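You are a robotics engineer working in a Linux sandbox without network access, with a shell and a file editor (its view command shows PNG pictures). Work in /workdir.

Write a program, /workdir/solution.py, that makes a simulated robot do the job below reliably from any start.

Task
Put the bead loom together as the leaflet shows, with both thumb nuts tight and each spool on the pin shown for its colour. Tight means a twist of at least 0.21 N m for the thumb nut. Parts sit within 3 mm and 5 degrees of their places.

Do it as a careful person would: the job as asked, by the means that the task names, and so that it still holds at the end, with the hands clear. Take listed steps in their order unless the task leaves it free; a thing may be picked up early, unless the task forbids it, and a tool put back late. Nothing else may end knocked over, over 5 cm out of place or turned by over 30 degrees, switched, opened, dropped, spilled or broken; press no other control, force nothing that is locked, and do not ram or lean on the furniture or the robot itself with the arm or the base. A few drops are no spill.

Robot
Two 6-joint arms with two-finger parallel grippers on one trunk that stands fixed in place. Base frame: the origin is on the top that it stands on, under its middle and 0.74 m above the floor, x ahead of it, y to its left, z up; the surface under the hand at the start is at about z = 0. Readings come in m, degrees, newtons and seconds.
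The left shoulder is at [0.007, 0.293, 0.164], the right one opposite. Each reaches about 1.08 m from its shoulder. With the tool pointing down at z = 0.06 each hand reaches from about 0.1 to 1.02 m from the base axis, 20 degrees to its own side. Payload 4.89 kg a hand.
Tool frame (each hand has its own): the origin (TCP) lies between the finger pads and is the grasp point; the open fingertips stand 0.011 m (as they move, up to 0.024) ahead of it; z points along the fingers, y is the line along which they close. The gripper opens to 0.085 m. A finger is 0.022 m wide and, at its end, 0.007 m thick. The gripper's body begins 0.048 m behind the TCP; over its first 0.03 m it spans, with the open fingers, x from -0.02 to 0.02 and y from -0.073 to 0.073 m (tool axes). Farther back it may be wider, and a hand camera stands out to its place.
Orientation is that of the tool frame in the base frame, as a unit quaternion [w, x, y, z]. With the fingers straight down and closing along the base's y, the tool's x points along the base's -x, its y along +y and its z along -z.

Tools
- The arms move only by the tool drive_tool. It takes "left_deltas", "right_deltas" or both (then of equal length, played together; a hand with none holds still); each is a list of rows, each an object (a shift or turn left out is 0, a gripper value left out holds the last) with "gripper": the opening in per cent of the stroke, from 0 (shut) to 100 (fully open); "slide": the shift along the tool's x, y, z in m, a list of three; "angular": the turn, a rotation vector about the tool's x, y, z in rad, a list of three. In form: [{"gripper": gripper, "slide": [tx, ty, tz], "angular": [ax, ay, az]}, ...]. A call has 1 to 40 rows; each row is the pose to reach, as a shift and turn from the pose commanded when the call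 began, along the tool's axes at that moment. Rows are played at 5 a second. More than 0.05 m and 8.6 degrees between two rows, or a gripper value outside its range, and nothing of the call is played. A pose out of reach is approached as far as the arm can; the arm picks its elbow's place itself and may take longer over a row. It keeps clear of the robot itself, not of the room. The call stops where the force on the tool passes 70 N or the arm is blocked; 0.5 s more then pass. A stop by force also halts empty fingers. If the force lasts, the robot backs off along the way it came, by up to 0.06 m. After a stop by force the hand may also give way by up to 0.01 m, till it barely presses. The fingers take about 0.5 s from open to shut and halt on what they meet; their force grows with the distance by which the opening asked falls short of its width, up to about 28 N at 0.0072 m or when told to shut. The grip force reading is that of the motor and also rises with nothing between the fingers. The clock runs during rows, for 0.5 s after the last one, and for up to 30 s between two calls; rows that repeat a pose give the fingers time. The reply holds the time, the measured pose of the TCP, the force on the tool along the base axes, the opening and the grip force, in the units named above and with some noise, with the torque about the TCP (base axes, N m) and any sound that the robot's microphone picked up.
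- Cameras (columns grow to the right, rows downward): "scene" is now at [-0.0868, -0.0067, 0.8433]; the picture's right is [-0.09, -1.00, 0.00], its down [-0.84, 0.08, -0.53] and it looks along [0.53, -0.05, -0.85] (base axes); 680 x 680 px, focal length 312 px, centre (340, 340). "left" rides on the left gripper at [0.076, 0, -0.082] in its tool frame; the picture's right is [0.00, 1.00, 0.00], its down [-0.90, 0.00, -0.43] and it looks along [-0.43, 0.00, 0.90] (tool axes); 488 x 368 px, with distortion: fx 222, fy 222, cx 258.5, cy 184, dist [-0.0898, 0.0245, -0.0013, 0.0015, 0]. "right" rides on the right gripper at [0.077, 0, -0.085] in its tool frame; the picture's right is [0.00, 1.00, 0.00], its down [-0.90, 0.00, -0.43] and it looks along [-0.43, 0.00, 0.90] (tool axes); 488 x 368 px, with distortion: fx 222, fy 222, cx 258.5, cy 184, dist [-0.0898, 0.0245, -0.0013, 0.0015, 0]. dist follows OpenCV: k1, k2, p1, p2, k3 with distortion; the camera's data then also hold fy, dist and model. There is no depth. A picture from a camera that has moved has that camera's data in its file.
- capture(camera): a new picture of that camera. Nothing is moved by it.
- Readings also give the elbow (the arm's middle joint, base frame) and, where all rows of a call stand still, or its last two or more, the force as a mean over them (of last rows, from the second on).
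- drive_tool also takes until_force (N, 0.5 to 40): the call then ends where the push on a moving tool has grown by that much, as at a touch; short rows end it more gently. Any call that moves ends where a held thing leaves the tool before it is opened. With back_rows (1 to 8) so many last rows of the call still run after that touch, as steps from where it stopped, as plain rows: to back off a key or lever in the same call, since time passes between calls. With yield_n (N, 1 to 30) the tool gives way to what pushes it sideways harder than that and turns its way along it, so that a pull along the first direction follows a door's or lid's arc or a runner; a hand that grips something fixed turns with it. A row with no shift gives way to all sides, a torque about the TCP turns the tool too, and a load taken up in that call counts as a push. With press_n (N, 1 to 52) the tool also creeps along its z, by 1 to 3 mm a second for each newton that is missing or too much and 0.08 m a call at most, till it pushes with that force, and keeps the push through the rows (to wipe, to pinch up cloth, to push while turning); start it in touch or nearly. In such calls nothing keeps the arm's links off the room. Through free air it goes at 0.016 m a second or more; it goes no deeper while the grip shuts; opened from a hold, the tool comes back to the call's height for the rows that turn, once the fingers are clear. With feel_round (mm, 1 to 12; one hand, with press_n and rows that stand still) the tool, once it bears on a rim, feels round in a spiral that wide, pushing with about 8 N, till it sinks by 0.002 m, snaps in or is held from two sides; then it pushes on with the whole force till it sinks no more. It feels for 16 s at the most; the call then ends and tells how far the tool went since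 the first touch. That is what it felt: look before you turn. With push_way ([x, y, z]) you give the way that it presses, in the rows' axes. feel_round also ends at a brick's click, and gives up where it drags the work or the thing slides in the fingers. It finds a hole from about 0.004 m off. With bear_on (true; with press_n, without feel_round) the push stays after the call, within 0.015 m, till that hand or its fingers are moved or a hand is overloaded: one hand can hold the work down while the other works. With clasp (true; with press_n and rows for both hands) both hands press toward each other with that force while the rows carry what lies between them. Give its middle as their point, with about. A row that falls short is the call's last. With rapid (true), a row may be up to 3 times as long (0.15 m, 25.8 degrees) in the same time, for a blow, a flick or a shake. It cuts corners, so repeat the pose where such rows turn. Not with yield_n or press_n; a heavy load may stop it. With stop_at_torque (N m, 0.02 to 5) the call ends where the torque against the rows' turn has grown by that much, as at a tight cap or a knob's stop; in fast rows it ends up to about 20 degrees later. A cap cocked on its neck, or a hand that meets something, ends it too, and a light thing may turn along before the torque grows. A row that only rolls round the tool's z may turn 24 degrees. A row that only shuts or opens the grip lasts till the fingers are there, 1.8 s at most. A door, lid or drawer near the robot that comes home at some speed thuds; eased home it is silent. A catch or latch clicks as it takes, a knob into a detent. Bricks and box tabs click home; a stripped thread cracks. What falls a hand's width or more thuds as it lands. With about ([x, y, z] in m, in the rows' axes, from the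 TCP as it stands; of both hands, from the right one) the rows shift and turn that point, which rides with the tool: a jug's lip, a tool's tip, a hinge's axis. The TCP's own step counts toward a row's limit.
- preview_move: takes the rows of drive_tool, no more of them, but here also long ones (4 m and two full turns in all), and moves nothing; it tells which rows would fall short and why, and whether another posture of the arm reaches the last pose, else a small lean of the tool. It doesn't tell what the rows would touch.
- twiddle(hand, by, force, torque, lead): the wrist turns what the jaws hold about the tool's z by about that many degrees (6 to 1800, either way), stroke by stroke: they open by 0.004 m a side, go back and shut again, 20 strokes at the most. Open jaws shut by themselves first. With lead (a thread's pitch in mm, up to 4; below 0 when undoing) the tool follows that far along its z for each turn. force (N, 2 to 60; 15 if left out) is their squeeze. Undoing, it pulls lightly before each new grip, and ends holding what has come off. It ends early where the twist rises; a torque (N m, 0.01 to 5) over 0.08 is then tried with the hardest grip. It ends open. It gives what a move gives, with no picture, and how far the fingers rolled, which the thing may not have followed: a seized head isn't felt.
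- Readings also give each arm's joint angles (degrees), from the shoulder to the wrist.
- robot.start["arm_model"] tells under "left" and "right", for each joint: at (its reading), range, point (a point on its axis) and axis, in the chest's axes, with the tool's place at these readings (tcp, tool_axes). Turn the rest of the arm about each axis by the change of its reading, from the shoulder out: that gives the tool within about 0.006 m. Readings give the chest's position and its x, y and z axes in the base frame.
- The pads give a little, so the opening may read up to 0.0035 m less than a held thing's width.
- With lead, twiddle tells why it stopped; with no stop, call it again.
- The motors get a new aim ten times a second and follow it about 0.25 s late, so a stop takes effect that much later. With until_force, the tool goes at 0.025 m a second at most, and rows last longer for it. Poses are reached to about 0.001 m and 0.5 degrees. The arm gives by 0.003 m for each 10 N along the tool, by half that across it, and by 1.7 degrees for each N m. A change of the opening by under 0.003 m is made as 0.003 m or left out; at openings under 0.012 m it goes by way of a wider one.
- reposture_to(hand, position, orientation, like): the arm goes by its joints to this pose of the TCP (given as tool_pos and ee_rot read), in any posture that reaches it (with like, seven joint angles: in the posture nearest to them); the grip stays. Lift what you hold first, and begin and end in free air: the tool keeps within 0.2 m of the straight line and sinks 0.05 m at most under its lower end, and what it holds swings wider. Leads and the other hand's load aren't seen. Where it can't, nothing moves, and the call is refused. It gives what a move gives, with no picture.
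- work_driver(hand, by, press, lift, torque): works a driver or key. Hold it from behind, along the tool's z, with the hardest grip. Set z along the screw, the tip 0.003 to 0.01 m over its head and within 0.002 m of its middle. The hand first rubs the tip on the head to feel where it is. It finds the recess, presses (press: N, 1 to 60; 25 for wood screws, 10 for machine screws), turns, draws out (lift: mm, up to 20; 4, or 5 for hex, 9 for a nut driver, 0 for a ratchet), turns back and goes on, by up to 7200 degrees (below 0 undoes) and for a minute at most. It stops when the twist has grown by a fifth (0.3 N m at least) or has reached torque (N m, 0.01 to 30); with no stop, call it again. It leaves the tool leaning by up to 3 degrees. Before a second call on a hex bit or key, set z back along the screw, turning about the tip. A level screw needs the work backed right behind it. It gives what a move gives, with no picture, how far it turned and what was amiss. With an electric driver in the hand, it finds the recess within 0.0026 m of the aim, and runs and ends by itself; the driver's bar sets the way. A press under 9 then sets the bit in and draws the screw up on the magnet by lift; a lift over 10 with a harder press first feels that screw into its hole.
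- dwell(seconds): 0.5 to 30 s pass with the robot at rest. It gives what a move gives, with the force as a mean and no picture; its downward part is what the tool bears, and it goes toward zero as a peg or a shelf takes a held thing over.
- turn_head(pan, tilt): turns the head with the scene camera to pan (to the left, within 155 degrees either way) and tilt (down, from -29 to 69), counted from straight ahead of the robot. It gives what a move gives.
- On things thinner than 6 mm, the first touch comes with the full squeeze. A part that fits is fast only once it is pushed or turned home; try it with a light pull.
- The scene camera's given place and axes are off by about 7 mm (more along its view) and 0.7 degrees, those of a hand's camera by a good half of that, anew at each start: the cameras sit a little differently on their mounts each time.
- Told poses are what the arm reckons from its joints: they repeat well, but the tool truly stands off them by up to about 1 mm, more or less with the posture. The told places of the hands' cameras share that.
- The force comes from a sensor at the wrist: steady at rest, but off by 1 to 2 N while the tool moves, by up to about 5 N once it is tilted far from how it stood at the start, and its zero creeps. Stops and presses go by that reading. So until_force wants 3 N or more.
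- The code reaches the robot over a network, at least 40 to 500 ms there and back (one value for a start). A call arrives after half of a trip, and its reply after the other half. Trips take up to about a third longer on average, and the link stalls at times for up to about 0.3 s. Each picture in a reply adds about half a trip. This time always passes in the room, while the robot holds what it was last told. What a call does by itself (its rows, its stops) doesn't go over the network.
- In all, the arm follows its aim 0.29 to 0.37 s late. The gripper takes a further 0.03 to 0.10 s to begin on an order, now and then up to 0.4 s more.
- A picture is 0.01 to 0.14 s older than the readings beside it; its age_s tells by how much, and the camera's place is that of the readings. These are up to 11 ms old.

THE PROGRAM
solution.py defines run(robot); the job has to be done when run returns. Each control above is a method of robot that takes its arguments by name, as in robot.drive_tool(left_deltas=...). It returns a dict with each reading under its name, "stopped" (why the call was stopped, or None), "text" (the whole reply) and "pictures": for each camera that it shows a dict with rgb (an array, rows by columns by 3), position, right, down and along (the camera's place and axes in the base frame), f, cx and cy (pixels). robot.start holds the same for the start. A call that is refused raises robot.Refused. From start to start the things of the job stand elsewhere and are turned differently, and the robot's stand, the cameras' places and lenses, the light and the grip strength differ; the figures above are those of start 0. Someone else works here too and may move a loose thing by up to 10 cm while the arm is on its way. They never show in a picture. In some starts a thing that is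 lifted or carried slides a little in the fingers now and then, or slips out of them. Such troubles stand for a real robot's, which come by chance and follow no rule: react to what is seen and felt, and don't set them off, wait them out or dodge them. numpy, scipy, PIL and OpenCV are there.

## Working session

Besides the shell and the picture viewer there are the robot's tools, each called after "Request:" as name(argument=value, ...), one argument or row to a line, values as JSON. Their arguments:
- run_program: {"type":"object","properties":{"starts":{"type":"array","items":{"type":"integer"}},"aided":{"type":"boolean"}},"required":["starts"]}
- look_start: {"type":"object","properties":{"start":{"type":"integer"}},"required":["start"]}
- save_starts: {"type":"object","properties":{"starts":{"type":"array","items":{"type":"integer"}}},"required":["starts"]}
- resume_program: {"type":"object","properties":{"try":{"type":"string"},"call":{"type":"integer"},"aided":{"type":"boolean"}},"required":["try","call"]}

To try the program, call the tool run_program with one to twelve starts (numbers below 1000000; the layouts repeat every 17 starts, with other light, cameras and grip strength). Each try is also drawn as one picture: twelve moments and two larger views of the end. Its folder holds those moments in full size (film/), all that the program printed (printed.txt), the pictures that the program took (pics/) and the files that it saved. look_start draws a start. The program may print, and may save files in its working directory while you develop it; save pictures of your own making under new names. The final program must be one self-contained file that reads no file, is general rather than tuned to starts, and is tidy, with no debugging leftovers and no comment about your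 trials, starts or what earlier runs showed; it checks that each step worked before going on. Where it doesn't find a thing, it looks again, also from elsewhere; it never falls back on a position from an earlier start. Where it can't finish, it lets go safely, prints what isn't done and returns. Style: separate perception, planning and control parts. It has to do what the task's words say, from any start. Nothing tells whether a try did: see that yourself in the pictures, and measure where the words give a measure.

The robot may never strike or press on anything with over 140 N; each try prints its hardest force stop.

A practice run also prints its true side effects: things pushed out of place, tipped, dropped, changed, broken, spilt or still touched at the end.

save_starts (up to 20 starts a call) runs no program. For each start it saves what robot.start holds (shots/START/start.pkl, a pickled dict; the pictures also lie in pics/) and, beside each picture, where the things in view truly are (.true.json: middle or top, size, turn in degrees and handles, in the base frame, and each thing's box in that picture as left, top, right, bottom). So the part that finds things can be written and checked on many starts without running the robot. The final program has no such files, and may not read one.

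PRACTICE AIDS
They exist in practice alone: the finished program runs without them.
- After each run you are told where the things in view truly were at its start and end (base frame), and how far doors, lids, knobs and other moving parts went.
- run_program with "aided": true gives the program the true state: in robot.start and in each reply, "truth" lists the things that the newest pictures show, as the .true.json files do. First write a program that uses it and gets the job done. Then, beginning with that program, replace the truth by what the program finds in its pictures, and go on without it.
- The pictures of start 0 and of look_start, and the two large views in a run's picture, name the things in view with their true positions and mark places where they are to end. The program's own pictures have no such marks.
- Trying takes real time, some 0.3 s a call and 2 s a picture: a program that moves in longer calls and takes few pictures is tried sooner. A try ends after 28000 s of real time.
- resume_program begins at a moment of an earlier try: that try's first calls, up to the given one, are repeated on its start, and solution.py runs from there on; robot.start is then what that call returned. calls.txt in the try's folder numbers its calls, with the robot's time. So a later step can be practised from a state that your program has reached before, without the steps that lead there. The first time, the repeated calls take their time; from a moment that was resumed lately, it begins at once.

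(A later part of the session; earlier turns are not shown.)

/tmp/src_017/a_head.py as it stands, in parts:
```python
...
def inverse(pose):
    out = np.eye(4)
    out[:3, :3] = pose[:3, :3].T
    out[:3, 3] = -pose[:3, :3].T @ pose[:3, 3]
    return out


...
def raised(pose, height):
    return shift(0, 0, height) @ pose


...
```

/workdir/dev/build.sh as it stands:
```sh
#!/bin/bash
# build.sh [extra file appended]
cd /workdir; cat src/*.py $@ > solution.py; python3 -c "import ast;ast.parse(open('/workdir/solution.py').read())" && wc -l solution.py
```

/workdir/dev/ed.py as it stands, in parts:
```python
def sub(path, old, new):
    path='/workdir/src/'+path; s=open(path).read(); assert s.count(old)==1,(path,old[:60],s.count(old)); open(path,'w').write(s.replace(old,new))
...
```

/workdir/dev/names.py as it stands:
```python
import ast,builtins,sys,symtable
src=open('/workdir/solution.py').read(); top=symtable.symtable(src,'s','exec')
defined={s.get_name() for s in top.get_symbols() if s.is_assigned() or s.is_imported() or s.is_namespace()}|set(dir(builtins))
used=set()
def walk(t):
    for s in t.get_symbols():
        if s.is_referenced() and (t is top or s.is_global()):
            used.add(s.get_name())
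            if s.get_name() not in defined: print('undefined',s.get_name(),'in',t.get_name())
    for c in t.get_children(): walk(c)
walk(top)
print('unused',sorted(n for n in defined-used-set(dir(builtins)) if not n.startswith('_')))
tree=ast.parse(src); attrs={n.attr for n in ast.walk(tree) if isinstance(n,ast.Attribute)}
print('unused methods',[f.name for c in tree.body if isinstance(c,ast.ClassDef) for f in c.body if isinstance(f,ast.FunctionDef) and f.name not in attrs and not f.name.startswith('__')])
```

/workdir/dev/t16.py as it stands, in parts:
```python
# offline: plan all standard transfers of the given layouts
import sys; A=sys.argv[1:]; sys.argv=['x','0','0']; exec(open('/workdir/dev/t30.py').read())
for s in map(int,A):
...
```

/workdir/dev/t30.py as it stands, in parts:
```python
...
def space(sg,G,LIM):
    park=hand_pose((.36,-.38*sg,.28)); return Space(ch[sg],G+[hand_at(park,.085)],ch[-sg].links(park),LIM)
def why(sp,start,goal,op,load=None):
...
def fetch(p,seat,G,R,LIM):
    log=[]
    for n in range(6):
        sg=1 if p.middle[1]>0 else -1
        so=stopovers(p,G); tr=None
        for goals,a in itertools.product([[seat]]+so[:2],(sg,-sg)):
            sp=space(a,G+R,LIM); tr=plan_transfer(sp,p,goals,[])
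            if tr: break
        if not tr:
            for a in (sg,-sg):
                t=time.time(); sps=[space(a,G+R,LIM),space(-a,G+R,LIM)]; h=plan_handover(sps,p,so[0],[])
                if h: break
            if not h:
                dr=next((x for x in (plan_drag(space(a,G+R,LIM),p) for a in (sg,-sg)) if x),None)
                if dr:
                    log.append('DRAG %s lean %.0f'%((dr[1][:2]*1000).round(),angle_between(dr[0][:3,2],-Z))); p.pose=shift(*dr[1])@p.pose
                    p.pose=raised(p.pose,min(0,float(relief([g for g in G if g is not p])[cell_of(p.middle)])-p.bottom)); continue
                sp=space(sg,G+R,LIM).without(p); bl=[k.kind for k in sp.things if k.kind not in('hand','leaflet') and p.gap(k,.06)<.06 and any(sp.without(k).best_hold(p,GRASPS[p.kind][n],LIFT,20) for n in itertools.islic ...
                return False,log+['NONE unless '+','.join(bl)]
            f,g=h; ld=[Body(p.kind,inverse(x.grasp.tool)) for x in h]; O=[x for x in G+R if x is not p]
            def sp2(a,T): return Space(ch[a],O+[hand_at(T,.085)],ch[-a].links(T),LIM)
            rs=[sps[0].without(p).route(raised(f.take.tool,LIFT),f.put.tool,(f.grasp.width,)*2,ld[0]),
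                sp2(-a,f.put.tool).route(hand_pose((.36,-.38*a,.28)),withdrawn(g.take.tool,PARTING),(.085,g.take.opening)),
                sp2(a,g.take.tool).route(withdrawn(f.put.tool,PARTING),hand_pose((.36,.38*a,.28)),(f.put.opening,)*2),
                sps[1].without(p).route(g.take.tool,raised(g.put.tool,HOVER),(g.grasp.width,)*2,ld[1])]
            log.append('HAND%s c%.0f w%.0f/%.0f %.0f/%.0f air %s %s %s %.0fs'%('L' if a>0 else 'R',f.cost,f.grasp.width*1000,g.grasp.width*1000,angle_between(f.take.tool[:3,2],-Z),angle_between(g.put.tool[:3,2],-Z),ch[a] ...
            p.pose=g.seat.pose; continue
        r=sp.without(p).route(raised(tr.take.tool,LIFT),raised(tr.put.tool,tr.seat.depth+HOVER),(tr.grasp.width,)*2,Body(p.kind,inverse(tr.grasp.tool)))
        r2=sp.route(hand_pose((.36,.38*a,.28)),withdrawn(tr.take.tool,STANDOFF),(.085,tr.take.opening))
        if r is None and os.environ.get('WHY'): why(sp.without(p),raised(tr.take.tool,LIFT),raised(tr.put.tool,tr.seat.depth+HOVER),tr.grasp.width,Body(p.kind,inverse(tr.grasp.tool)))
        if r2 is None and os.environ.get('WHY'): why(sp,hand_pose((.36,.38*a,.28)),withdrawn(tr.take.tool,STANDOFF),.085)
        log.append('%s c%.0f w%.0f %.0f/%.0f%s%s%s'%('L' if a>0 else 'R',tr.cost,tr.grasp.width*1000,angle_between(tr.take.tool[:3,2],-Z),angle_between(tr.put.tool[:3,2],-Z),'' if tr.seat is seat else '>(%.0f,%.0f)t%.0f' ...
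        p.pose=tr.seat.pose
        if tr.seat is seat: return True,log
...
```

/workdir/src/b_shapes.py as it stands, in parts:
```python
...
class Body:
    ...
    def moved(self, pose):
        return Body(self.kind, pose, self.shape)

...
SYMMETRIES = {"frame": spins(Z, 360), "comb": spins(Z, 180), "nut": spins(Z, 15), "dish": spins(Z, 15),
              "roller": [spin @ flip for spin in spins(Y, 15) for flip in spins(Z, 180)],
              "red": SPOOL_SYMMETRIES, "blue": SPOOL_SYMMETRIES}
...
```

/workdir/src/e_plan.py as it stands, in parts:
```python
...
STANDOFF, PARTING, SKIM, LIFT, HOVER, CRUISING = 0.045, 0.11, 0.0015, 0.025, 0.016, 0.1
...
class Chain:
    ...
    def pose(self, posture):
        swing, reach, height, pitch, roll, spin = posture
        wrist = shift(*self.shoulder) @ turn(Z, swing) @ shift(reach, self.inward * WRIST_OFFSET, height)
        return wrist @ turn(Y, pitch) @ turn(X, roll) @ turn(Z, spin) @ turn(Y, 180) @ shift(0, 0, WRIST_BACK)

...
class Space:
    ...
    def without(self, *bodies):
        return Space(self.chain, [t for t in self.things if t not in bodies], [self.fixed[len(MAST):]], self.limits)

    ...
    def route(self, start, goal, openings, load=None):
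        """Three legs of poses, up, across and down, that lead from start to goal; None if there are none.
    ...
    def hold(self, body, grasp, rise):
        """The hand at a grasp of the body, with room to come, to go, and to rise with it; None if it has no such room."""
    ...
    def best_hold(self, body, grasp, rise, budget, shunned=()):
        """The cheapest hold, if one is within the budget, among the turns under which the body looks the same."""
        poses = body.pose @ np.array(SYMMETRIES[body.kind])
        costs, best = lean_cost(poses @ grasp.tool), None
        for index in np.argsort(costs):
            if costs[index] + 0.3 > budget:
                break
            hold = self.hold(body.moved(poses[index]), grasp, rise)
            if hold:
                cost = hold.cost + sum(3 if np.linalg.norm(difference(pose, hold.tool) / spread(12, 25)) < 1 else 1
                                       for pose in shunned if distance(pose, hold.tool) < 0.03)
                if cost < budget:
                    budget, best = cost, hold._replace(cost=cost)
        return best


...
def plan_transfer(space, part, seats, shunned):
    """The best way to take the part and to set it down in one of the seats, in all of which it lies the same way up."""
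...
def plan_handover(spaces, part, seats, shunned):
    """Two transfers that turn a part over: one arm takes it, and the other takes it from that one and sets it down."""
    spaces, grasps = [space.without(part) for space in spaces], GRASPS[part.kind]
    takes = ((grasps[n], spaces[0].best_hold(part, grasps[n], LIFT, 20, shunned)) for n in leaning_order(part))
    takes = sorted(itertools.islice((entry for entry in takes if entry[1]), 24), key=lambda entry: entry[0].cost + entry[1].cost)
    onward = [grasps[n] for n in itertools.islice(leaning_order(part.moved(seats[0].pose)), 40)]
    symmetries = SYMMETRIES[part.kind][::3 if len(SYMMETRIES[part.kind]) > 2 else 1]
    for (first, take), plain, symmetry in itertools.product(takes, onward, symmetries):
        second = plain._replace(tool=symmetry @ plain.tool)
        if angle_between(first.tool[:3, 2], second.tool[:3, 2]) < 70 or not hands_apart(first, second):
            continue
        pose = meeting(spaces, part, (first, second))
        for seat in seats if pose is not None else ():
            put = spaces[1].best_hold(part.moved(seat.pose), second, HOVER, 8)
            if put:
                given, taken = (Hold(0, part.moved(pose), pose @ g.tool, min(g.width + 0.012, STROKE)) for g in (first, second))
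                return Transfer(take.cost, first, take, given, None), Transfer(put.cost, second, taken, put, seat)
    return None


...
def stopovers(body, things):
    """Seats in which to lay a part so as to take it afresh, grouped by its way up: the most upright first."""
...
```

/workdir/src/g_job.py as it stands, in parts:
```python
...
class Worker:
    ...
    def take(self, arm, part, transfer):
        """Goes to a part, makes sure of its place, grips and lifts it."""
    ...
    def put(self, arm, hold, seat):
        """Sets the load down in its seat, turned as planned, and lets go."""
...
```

```bash
cd /workdir; cat dev/trace.py dev/opt.py dev/ov.sh dev/all8.sh; nproc
```

```text
# ---------------------------------------------------------------- dev trace (never in the final file)
import pickle, time, traceback
np.set_printoptions(precision=2, suppress=True, linewidth=250)
_LOG = open('trace.txt', 'w'); _S = dict(job=None, n=0, looks=[], truth=None, depth=0)
def _p(*a):
    j = _S['job']
    print('%3d %5.0f' % (_S['n'], j.link.readings['clock'] if j else 0), *a, file=_LOG, flush=True)
def _show(T): return "(%.1f,%.1f,%.1f y%.1f t%.1f)" % (*(T[:3, 3] * 1000), heading(T[:3, 0]), min(angle_between(T[:3, 2], Z), angle_between(T[:3, 2], -Z)))
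def _d(a, b):
    d = difference(a, b); return '[%.2f %.2f %.2f|%.1f %.1f %.1f]' % (*(d[:3] * 1000), *np.degrees(d[3:]))
_call = Link.call
def _c(self, name, **k):
    _S['n'] += 1
    r = _call(self, name, **k)
    if name == 'capture': _S['truth'] = r.get('truth'); _S['pic'] = r['pictures'][k['camera']]
    if name == 'preview_move' and any('fall short' in x for x in r): _p('   PREVIEW', r['text'][:300].replace('\n', ' '))
    if 'feel_round' in k: _p('      FEEL', (r['stopped'] or '')[30:90], [l for l in r['text'].split('\n') if 'first touch' in l])
    if name == 'drive_tool':
        snd = [l for l in r['text'].split('\n') if 'sound' in l or 'heard' in l]
        if snd: _p('   SOUND', snd)
    return r
Link.call = _c
_play = Arm.play
def _pl(self, poses, opening=None, **o):
    r = _play(self, poses, opening, **o); e = (self.pose[:3, 3] - self.aim[:3, 3]) * 1000
    _p('      play', self.side[0], len(poses), {k: v for k, v in o.items() if v}, _show(self.pose), 'e', e, 'F', np.array(self.reading('contact_force')), 'Tz %.2f' % self.reading('torque')[2], 'op %.1f' % (self.opening * 1000), (r[:14]+'..'+r[-60:]) if r else '')
    return r
Arm.play = _pl
_grip = Arm.grip
def _g(self, op):
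    _grip(self, op); _p('      grip %.0f -> %.1f' % (op * 1000, self.opening * 1000), 'F', np.array(self.reading('contact_force')), self.reading('grasp_force'))
Arm.grip = _g
_look = Worker.look
def _l(self, arm):
    v = _look(self, arm); v.n = _S['n']
    _S['looks'].append(dict(n=v.n, side=arm.side, pic={k: x for k, x in _S['pic'].items() if k != 'rgb'}, tool=arm.pose, opening=arm.opening, mount=arm.mount.correction.copy(),
        blockers=[(b.kind, b.pose.copy()) for b in v.blockers[1:]], scene=[(b.kind, b.pose.copy()) for b in self.scene.visible] if self.scene else None,
        load=arm.load and (arm.load.kind, arm.load.pose.copy()), truth=_S['truth'], caller=traceback.extract_stack()[-2].name))
    pickle.dump(_S['looks'], open('looks.pkl', 'wb'))
    return v
Worker.look = _l
_NAMES = dict(frame='end frame', nut='thumb nut', roller='warp roller', comb='spring comb', red='thread spool', blue='thread spool', dish='bead dish', bed='loom bed')
def _tr(b):
    ts = [t for t in _S['truth'] or [] if t['name'] == _NAMES.get(b.kind)]
    if not ts: return ''
    t = min(ts, key=lambda t: np.linalg.norm(t['centre'] - b.middle)); return 'TRUE-est %s yaw %s tilt %s' % (np.round((t['centre'] - b.middle) * 1000, 1), t['yaw'], t['tilt'])
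_settle = settle
def settle(body, views, known, **k):
    b = body.pose.copy(); r = _settle(body, views, known, **k)
    if len(views) <= 2 or k: _p('   settle%d' % len(views), body.kind, '%.2f %d' % r, _d(b, body.pose), _show(body.pose), _tr(body))
    return r
_glance = glance
def glance(body, views, known, *a):
    r = _glance(body, views, known, *a)
    if r[0] < .6 and r[1] > 30: _p('   glance', body.kind, '%.2f %d' % r, _show(body.pose))
    return r
_find = find_part
def find_part(kind, surveys, known):
    b = _find(kind, surveys, known); _p('   find', kind, b and _show(b.pose), b and support([(o.search(2), o)[1] for o in (Outline(s.view, b, known) for s in surveys)])); return b
_sight = Worker.sight
def _s(self, arm, seat):
    l = arm.load.pose.copy()
    try: _sight(self, arm, seat)
    finally:
        v = View(_S['pic'], arm.mount, [arm.hand]); held = arm.held; o = Outline(v, held, self.scene.visible + [held]); o.search(1.5)
        _p('   sight', held.kind, '%.2f/%d' % support([o]), 'load', _d(l, arm.load.pose), _tr(held))
_track = Scene.track
def _t(self, views, seat, others=()):
    b, h = self.bed.pose.copy(), seat.pose.copy(); r = _track(self, views, seat, others); K = self.visible + list(others)
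    out = [(o.search(1.5), '%.2f/%d' % support([o]))[1] for o in (Outline(views[0], x, K) for x in [self.bed] + [f.part for f in self.steps[0] if f.part])]
    _p('   track', r, out, 'bed', _d(b, self.bed.pose), 'seat', _d(h, seat.pose), _tr(self.bed)); return r
Scene.track = _t
Worker.sight = _s
_plan = plan_transfer
def plan_transfer(space, part, seats, shunned):
    t = time.time(); r = _plan(space, part, seats, shunned)
    _p('  plan', part.kind, _show(part.pose), r and '-> %s cost %.1f g%.1f w%.0f take %s put %s op %.0f/%.0f' % (_show(r.seat.pose), r.cost, r.grasp.cost, r.grasp.width * 1000, _show(r.take.tool), _show(r.put.tool), r.take.opening * 1000, r.put.opening * 1000), '%.1fs' % (time.time() - t)); return r
_OFF = 0.0
_lower = Worker.lower
def _lo(self, arm, goal, depth):
    a = np.random.default_rng(_S['n']).uniform(0, 6.28); off = _OFF * MM * np.array([np.cos(a), np.sin(a), 0]) * (_S.get('lo') is not arm.load); _S['lo'] = arm.load
    r = _lower(self, arm, shift(*off) @ goal, depth); _S['goal'] = goal
    _p('   lower', arm.load.kind, 'at', (arm.pose[:3, 3] - goal[:3, 3]) * 1000); return r
Worker.lower = _lo
_fr = Arm.press_down
def _f(self, force, rows, **o):
    z = self.pose[2, 3]; _fr(self, force, rows, **o); _p('   felt' if o else '   pressed', 'by %.1f' % ((z - self.pose[2, 3]) * 1000), 'F', np.array(self.reading('contact_force')), 'op %.1f' % (self.opening * 1000))
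Arm.press_down = _f
_DROP, _FAST = [], False
_fo = Arm.follow
def _fol(self, legs, opening=None):
    if self.load and self.load.kind in _DROP and len(legs) == 3 and len(legs[1]) > 5:
        _DROP.remove(self.load.kind); k = int(len(legs[1]) * np.random.default_rng(_S['n'] + int(1e4 * self.pose[0, 3])).uniform(.1, .9)) + 1
        _fo(self, [legs[0], legs[1][:k]]); self.grip(self.opening + .012); self.grip_width = 0.0
        raise Mishap('DEV DROP ' + self.load.kind, self.pose[:3, 3])
    _fo(self, legs, opening)
Arm.follow = _fol
_so = Job.screw_on
def _sc(self, seat):
    if _FAST: seat.thread, seat.place = 0, raised(seat.place, seat.thread)
    else: _so(self, seat)
Job.screw_on = _sc
_mi = Mishap.__init__
def _m(self, what, place=None): _mi(self, what, place); _p('MISHAP', what[:200])
Mishap.__init__ = _m
def _wrap(cls, name):
    f = getattr(cls, name)
    def g(self, *a, **k):
        _p('##', name, *[x.name for x in a if isinstance(x, Seat)]); return f(self, *a, **k)
    setattr(cls, name, g)
for _n in ('fill', 'recover', 'inspect', 'spin_down', 'tighten', 'lay_aside', 'survey', 'stand_clear', 'check', 'hand_over'): _wrap(Job, _n)
_ji = Job.__init__
def _j(self, robot): _ji(self, robot); _S['job'] = self
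Job.__init__ = _j
_run = run
def run(robot):
    try: _run(robot)
    except Exception as e: _p('CRASH', traceback.format_exc()); print('CRASH', repr(e)[:100])
    finally: _p('END')
_DROP, _FAST = ['comb', 'comb', 'roller', 'nut', 'frame', 'red', 'dish'], True
#!/bin/bash
for r in "$@"; do echo == $r; grep -e MISHAP -e CRASH -e SOUND -e FEEL -e "## fill" -e "## hand" -e "## survey" -e "## lay" -e PREVIEW runs/$r/trace.txt | sed 's/  */ /g; s/the commanded pose.*//; s/^ //' | cut -c1-130 | awk '{k=$3" "$4" "$5" "$6" "$7; if ($4=="fill") {if (k!=f) printf "%s[%s %s %s] ", nl, $1, $5, $6; f=k; nl=""} else {if (k!=p) printf "\n   %s", $0; nl="\n"; p=k}} END {print ""}'; done
(python3 /tmp/t8.py 0 1 2 3 4 5 6 7 > /tmp/o1.txt 2>&1 &  python3 /tmp/t8.py 8 9 10 11 12 14 15 16 > /tmp/o2.txt 2>&1; wait); cat /tmp/o1.txt /tmp/o2.txt | awk '/total/{t=t" "$3; next} /none|Error|File/{print; next} {split($3,a,"/"); if (a[1]>2.0 || a[2]>4 || a[3]>3 || a[3]<-3) print} END{print t}'
2
```

```bash
cd /workdir && python3 - <<'E'
s=open('dev/t30.py').read()
old=s[s.index("        so=stopovers(p,G); tr=None"):s.index("            if not h:")]
new='''        so=stopovers(p,G); tr=h=None
        for goals in [[seat]]+so:
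            opts=[]
            for a in (sg,-sg):
                if not opts or opts[0][0]>3:
                    sp=space(a,G+R,LIM); tr=plan_transfer(sp,p,goals,[])
                    if tr: opts.append((tr.cost+2*len(opts),a,sp,tr))
            if opts:
                _,a,sp,tr=min(opts,key=lambda o:o[0]); break
            if goals[0] is seat: continue
            for a in (sg,-sg):
                t=time.time(); sps=[space(a,G+R,LIM),space(-a,G+R,LIM)]; h=plan_handover(sps,p,goals,[])
                if h: break
            if h: break
        if not tr:
'''
s=s.replace(old,new)
open('dev/t30.py','w').write(s)
E
dev/build.sh && python3 dev/names.py; (timeout 500 python3 dev/t30.py 11 10 comb | cut -c1-260 > /tmp/r1.txt 2>&1 & timeout 500 python3 dev/t30.py 12 16 nut,roller,frame,red,dish | cut -c1-260 > /tmp/r2.txt 2>&1; wait); cat /tmp/r1.txt /tmp/r2.txt
```

```text
2197 solution.py
unused ['run']
unused methods []
ok   9 comb w1 [344 394  12] y-86 HANDL c2 w31/6 0/0 air [-19. -42.  27.] [-20.  41. -29.] ...x 3s | L c1 w6 0/0 3s
ok   12 comb w1 [ 284 -320   12] y-96 HANDR c2 w31/6 0/0 air [-21.  41. -29.] [-19. -42.  27.] .... 4s | L c0 w6 0/0 4s
FAIL 4 comb w1 [228 409  12] y143 DRAG [ 13. -22.] lean 20 | NONE unless board 8s
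ok   6 comb w1 [ 282 -330   12] y96 HANDR c2 w31/6 0/15 air [-18.  42. 139.] [-19. -41.  29.] ...x 6s | R c0 w6 0/0 8s
ok   1 comb w1 [275 228  12] y152 HANDL c2 w31/6 0/0 air [-19. -42.  27.] [-20.  41. -29.] .... 1s | L c0 w6 0/0 1s
ok   12 comb w1 [269 222  12] y158 HANDL c2 w31/6 0/0 air [-19. -42.  27.] [-20.  41. -29.] .... 1s | L c0 w6 0/0 1s
ok   11 comb w1 [305 261  12] y-147 HANDL c2 w31/6 0/0 air [-19. -42.  27.] [-20.  41. -29.] .... 1s | R c0 w6 0/0 1s
ok   14 comb w1 [312 210  12] y103 HANDL c2 w31/6 0/0 air [-19. -42.  27.] [-20.  41. -29.] .... 1s | L c1 w6 15/15 2s
ok   3 comb w1 [319 339  12] y121 HANDL c2 w31/6 0/0 air [-19. -42.  27.] [-20.  41. -29.] .... 1s | L c0 w6 0/0 1s
ok   14 comb w1 [ 312 -436   12] y-52 HANDR c2 w31/6 0/0 air [-19.  42. -27.] [-20. -41.  29.] .... 1s | R c0 w6 0/0 2s
ok   2 roller w0 [ 358 -263   20] y62 R c0 w22 0/0 0s
ok   3 dish w1 [247 -91  10] y-42 HANDR c0 w48/48 15/45 air [-20.  60. 104.] [-21. -60. 127.] .... 106s | R c1 w48 0/0 107s
ok   5 red w1 [418 -17  14] y-108 R c10 w27 30/60 12s
ok   9 dish w1 [ 231 -180   19] y-3 HANDR c0 w48/48 15/45 air [-21.  60.  30.] [-21. -59. 101.] .... 82s | L c1 w48 0/0 82s
ok   4 dish w1 [ 180 -195   19] y-171 HANDR c0 w48/48 15/45 air [-21.  60.  30.] [-21. -59. 101.] .... 53s | L c1 w48 0/0 54s
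ok   1 red w0 [ 302 -311   27] y-90 R c0 w27 0/0 0s
ok   9 frame w0 [ 334 -195   44] y37 R c0 w12 0/0 0s
ok   10 frame w0 [ 464 -365   44] y-24 R c0 w12 0/0 0s
ok   6 frame w2 [ 323 -248   53] y85 R c12 w52 45/45 0s
ok   16 red w1 [ 271 -265   23] y31 R c8 w27 45/45 3s
ok   9 nut w3 [231 277  22] y-113 L c3 w28 28/30 1s
ok   0 roller w0 [ 305 -366   20] y-92 R c0 w22 0/0 0s
ok   4 red w0 [ 152 -202   27] y109 R c2 w27 15/15 8s
ok   1 dish w0 [ 221 -294   19] y20 R c2 w48 15/15 2s
ok   11 dish w1 [ 228 -454   19] y-124 HANDR c2 w48/48 30/45 air [-20.  53.  97.] [-20. -53. 137.] .... 34s | R c1 w48 0/0 35s
ok   4 dish w0 [ 190 -159   19] y-120 R c2 w48 15/15 3s
```

```bash
cd /workdir && python3 - <<'E'
s=open('dev/t30.py').read()
s=s.replace("            log.append('HAND%s","            if rs[3] is None and os.environ.get('WHY'): print('put at',(g.put.tool[:3,3]*1000).round()); why(sps[1].without(p),g.take.tool,raised(g.put.tool,HOVER),g.grasp.width,ld[1])\n            log.append('HAND%s")
open('dev/t30.py','w').write(s)
E
WHY=1 timeout 300 python3 dev/t30.py 11 4 comb | cut -c1-260
```

```text
put at [360. 236.  40.]
  post [ 21.15   0.29   0.22 -20.18  41.12 -28.62] [  54.72    0.71    0.13    0.     -0.   -144.72]
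   0 ['50be/50', '50be/50', '50be/50', '43fr/50', '30fr/50', '24ro/50', '7bo/28']
   0.14 ['50be/50', '50be/50', '50be/50', '43fr/50', '30fr/50', '38ha/50', '4ha/28']
   0.2 ['50be/50', '50be/50', '50be/50', '50be/50', '50be/50', '30ha/50', '-14ha/31']
   0.28 ['50be/42', '50be/50', '50be/50', '50be/50', '50be/50', '28ha/50', '1ha/2']
ok   9 comb w1 [344 394  12] y-86 HANDL c2 w31/6 0/0 air [-19. -42.  27.] [-20.  41. -29.] ...x 3s | L c1 w6 0/0 3s
ok   12 comb w1 [ 284 -320   12] y-96 HANDR c2 w31/6 0/0 air [-21.  41. -29.] [-19. -42.  27.] .... 3s | L c0 w6 0/0 4s
FAIL 4 comb w1 [228 409  12] y143 DRAG [ 13. -22.] lean 20 | NONE unless board 7s
put at [ 136. -159.   36.]
  post [-21.03   0.3    0.22 -19.41 -41.43  28.59] [-66.76   0.5    0.12 -13.83  -5.86 -22.53]
   0 ['50be/50', '50be/50', '50be/50', '23fr/50', '-3fr/50', '7ro/32', '16ro/21']
   0.14 ['50be/50', '50be/50', '50be/50', '24fr/50', '16fr/50', '24ro/36', '47ro/-7']
   0.2 ['50be/50', '50be/50', '50be/50', '50be/50', '50be/50', '50be/29', '50be/-7']
   0.28 ['50be/50', '50be/50', '50be/50', '50be/50', '50be/50', '50be/37', '50be/12']
ok   6 comb w1 [ 282 -330   12] y96 HANDR c2 w31/6 0/15 air [-18.  42. 139.] [-19. -41.  29.] ...x 5s | R c0 w6 0/0 6s
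```

```bash
cd /workdir && cat src/f_control.py
```

```text
# ======================================================================================================
# Control: the robot and its arms
# ======================================================================================================

class Mishap(Exception):
    """Something did not go as planned; the step can be tried afresh after a look at the given place."""

    def __init__(self, what, place=None):
        super().__init__(what)
        self.place = place


class Link:
    """The robot and its latest readings."""

    def __init__(self, robot):
        self.robot, self.readings = robot, dict(robot.start)

    def call(self, name, **arguments):
        try:
            reply = getattr(self.robot, name)(**arguments)
        except self.robot.Refused as refusal:
            raise Mishap(f"the robot refused a call: {refusal}") from refusal
        if name not in ("capture", "preview_move"):
            self.readings.update(reply)
        return reply


def thinned(start, poses, step, swing):
    """As few of the poses as keep the steps between them within a length and an angle."""
    kept, last = [], start
    for pose, following in zip(poses, poses[1:] + [None]):
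        if following is None or len(line_of_poses(last, following, step, swing)) > 1:
            kept, last = kept + line_of_poses(last, pose, step, swing), pose
    return kept


def mismatch(a, b):
    """The distance between two poses, with a radian counted as 0.1 m."""
    return float(np.linalg.norm(difference(a, b) * (1, 1, 1, 0.1, 0.1, 0.1)))


class Arm:
    """One arm with its gripper and camera.

    Its load is the part that it holds, with its pose in the tool frame. It shuns the poses at which it failed to take a part.
    """

    def __init__(self, link, side):
        self.link, self.side, self.mount = link, side, Mount()
        shoulder = np.add(link.readings["chest position"], link.readings["arm_model"][side]["point"][0])
        self.chain, self.aim, self.load, self.grip_width = Chain(shoulder), self.pose, None, 0.0
        self.outward, self.shunned = -self.chain.inward, []
        self.collar = Body("collar", shift(*shoulder[:2], 0))
        self.park = hand_pose((0.36, 0.38 * self.outward, 0.28))

    def reading(self, name):
        return self.link.readings[f"{self.side}_{name}"]

    @property
    def pose(self):
        pose = shift(*self.reading("tool_pos"))
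        pose[:3, :3] = Rotation.from_quat(np.roll(self.reading("ee_rot"), -1)).as_matrix()
        return pose

    @property
    def opening(self):
        return self.reading("opening")

    @property
    def hand(self):
        return hand_at(self.pose, self.opening)

    @property
    def shoulder(self):
        swing = self.chain.posture(self.pose)[0]
        return Body("shoulder", flat_pose(*self.chain.shoulder[:2], 0, swing + 90 + 90 * self.outward))

    @property
    def held(self):
        return self.load.moved(self.pose @ self.load.pose)

    @property
    def holding(self):
        return self.load is not None and abs(self.opening - self.grip_width) < min(0.005, 0.7 * self.grip_width)

    @property
    def downward(self):
        """Straight down, in the axes of the commanded pose."""
        return (-self.aim[2, :3]).tolist()

    def rows(self, poses, opening=None):
        gripper = {} if opening is None else {"gripper": float(np.clip(100 * opening / STROKE, 0, 100))}
        steps = [np.zeros(6)]
        for pose in poses:
            step = difference(self.aim, pose)
            if np.linalg.norm(step[3:] - steps[-1][3:]) > np.pi:
                step[3:] -= 2 * np.pi * unit(step[3:])
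            steps.append(step)
        return {f"{self.side}_deltas": [{"slide": step[:3].tolist(), "angular": step[3:].tolist(), **gripper} for step in steps[1:]]}

    def play(self, poses, opening=None, **options):
        """Drives through the poses and keeps track of the commanded one. Returns why it was stopped, if it was."""
        for first in range(0, len(poses), 40):
            way = poses[first:first + 40]
            stopped = self.link.call("drive_tool", **self.rows(way, opening), **options)["stopped"]
            aim, reached = way[-1], self.pose
            if stopped:
                fine = [p for a, b in zip([self.aim] + way, way) for p in [a] + line_of_poses(a, b, 0.2 * MM, 0.2)]
                aim = min(fine, key=lambda pose: mismatch(pose, reached))
            if "press_n" in options:
                aim = aim @ shift(0, 0, difference(aim, reached)[2])
            astray = mismatch(aim, reached) > 12 * MM
            self.aim = reached if astray else nudged(aim, 0.5 * difference(aim, reached))
            if stopped or astray:
                return stopped or "fell short"
        return None

    def move(self, poses, opening=None, **options):
        """Drives through poses in free air."""
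        stopped = self.play(poses, opening, **options)
        if stopped:
            raise Mishap(f"the {self.side} arm was stopped: {stopped}", self.pose[:3, 3])

    def slide(self, pose, opening=None, step=0.03):
        self.move(line_of_poses(self.aim, pose, step) + [pose], opening)

    def follow(self, legs, opening=None):
        """Drives along a route, halting at its corners; briskly where the hand is empty. The fingers open only once it is up."""
        if opening and opening > self.opening + 0.003 and distance(self.aim, legs[0][-1]) > 0.005:
            self.follow(legs[:1])
            legs = legs[1:]
        pace = (0.035, 7.5) if self.load else (0.06, 18)
        poses = [self.aim]
        for leg in legs:
            if mismatch(poses[-1], leg[-1]) > 0.1 * MM:
                poses += thinned(poses[-1], leg, *pace) + [leg[-1]]
        self.move(poses[1:] + [poses[-1]], opening, rapid=not self.load)

    def allowing_for_sag(self, pose):
        """What to command so as to reach the pose, if the arm goes on missing its aim as it does now."""
        return pose @ inverse(self.pose) @ self.aim

    def feel_to(self, pose, force, step):
        """Goes straight to a pose, unless it meets that force on the way. Returns by how much it fell short."""
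        self.play(line_of_poses(self.aim, self.allowing_for_sag(pose), step), until_force=force)
        return distance(self.pose, pose)

    def press_down(self, force, rows, **options):
        """Bears straight down with a steady force."""
        self.link.call("drive_tool", **self.rows([self.aim] * rows), press_n=force, push_way=self.downward, **options)
        self.aim = self.pose

    def grip(self, opening):
        self.link.call("drive_tool", **{f"{self.side}_deltas": [{"gripper": float(np.clip(100 * opening / STROKE, 0, 100))}]})

    def reaches(self, poses):
        """Whether the robot itself finds the way through the poses open."""
        reply = self.link.call("preview_move", **self.rows(thinned(self.aim, poses, 0.08, 30)[:40]))
        return not any("fall short" in key for key in reply)

    def look(self, blockers):
        picture = self.link.call("capture", camera=self.side)["pictures"][self.side]
        return View(picture, self.mount, [self.hand, *blockers])
```

```bash
cd /workdir && python3 - <<'E'
exec(open('/workdir/dev/ed.py').read())
sub('g_job.py','''            if hold:
                return self.put(arm, hold, seat)
''','''            if hold and space.route(arm.aim, raised(hold.tool, HOVER), (arm.opening, arm.opening), arm.load):
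                return self.put(arm, hold, seat)
''')
sub('e_plan.py','''    symmetries = SYMMETRIES[part.kind][::3 if len(SYMMETRIES[part.kind]) > 2 else 1]
''','''    symmetries = SYMMETRIES[part.kind][::3 if len(SYMMETRIES[part.kind]) > 2 else 1]
    seats = sorted(seats, key=lambda seat: spaces[1].chain.inward * seat.pose[1, 3] > 0)
''')
E
cat dev/ed.py; WHY=1 timeout 300 python3 dev/t30.py 11 4 comb | cut -c1-260; cat dev/t16.py | head -40
```

```text
def sub(path, old, new):
    path='/workdir/src/'+path; s=open(path).read(); assert s.count(old)==1,(path,old[:60],s.count(old)); open(path,'w').write(s.replace(old,new))
def between(path, start, end, new):
    path='/workdir/src/'+path; s=open(path).read(); assert s.count(start)==1,(path,start,s.count(start)); a=s.index(start); b=s.index(end,a+1) if end else len(s); open(path,'w').write(s[:a]+new+s[b:])
put at [360. 236.  40.]
  post [ 21.15   0.29   0.22 -20.18  41.12 -28.62] [  54.72    0.71    0.13    0.     -0.   -144.72]
   0 ['50be/50', '50be/50', '50be/50', '43fr/50', '30fr/50', '24ro/50', '7bo/28']
   0.14 ['50be/50', '50be/50', '50be/50', '43fr/50', '30fr/50', '38ha/50', '4ha/28']
   0.2 ['50be/50', '50be/50', '50be/50', '50be/50', '50be/50', '30ha/50', '-14ha/31']
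   0.28 ['50be/42', '50be/50', '50be/50', '50be/50', '50be/50', '28ha/50', '1ha/2']
ok   9 comb w1 [344 394  12] y-86 HANDL c2 w31/6 0/0 air [-19. -42.  27.] [-20.  41. -29.] ...x 3s | L c1 w6 0/0 3s
ok   12 comb w1 [ 284 -320   12] y-96 HANDR c2 w31/6 0/0 air [-21.  41. -29.] [-19. -42.  27.] .... 3s | L c0 w6 0/0 3s
FAIL 4 comb w1 [228 409  12] y143 DRAG [ 13. -22.] lean 20 | NONE unless board 6s
put at [ 136. -159.   36.]
  post [-21.03   0.3    0.22 -19.41 -41.43  28.59] [-66.76   0.5    0.12 -13.83  -5.86 -22.53]
   0 ['50be/50', '50be/50', '50be/50', '23fr/50', '-3fr/50', '7ro/32', '16ro/21']
   0.14 ['50be/50', '50be/50', '50be/50', '24fr/50', '16fr/50', '24ro/36', '47ro/-7']
   0.2 ['50be/50', '50be/50', '50be/50', '50be/50', '50be/50', '50be/29', '50be/-7']
   0.28 ['50be/50', '50be/50', '50be/50', '50be/50', '50be/50', '50be/37', '50be/12']
ok   6 comb w1 [ 282 -330   12] y96 HANDR c2 w31/6 0/15 air [-18.  42. 139.] [-19. -41.  29.] ...x 4s | R c0 w6 0/0 6s
# offline: plan all standard transfers of the given layouts
import sys; A=sys.argv[1:]; sys.argv=['x','0','0']; exec(open('/workdir/dev/t30.py').read())
for s in map(int,A):
    G,R,bed,LIM=setup(s); used=[]; out=[]
    for seat in [x for st in leaflet_steps(bed,('red','blue')) for x in st]:
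        side=np.sign(seat.pose[1,3]-bed.pose[1,3]); p=max([g for g in G if g.kind==seat.kind and g not in used],key=lambda g:side*g.middle[1]); used.append(p)
        sp=space(1 if p.middle[1]>0 else -1,G+R,LIM).without(p); wo=sp.way_out([p])
        t=time.time(); ok,log=fetch(p,seat,G,R,LIM); t=time.time()-t; log=' + '.join(log)
        if not ok or '+' in log or 'NO' in log or t>8 or wo.any() or int(log.split(' c')[1].split()[0])>2: out.append('%s: %s %s%.0fs'%(seat.name,log,'aside %s '%(wo[:2]*1000).round() if wo.any() else '',t))
        seat.part=p; seat.tight=True; p.pose=seat.pose
    print(s,' | '.join(out),flush=True)
```

```bash
cd /workdir && python3 - <<'E'
exec(open('/workdir/dev/ed.py').read())
sub('e_plan.py','''            if put:
                given, taken''','''            if put and spaces[1].route(pose @ second.tool, raised(put.tool, HOVER), (second.width,) * 2, part.moved(inverse(second.tool))):
                given, taken''')
E
WHY=1 timeout 300 python3 dev/t30.py 11 4 comb | cut -c1-260; dev/build.sh dev/trace.py dev/opt.py
```

```text
ok   9 comb w1 [344 394  12] y-86 HANDL c2 w31/6 0/0 air [-19. -42.  27.] [-20.  41. -29.] .... 3s | L c1 w6 0/0 3s
ok   12 comb w1 [ 284 -320   12] y-96 HANDR c2 w31/6 0/0 air [-21.  41. -29.] [-19. -42.  27.] .... 3s | L c0 w6 0/0 3s
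FAIL 4 comb w1 [228 409  12] y143 DRAG [ 13. -22.] lean 20 | NONE unless board 6s
ok   6 comb w1 [ 282 -330   12] y96 HANDR c2 w31/6 0/15 air [-18.  42. 139.] [-19. -41.  29.] .... 5s | R c1 w6 0/0 5s
2320 solution.py
```

```bash
cd /workdir && echo "_DROP, _FAST = ['nut', 'nut', 'nut', 'comb', 'roller', 'frame', 'red', 'dish'], True" > dev/opt.py && dev/build.sh dev/trace.py dev/opt.py
```

```text
2320 solution.py
```

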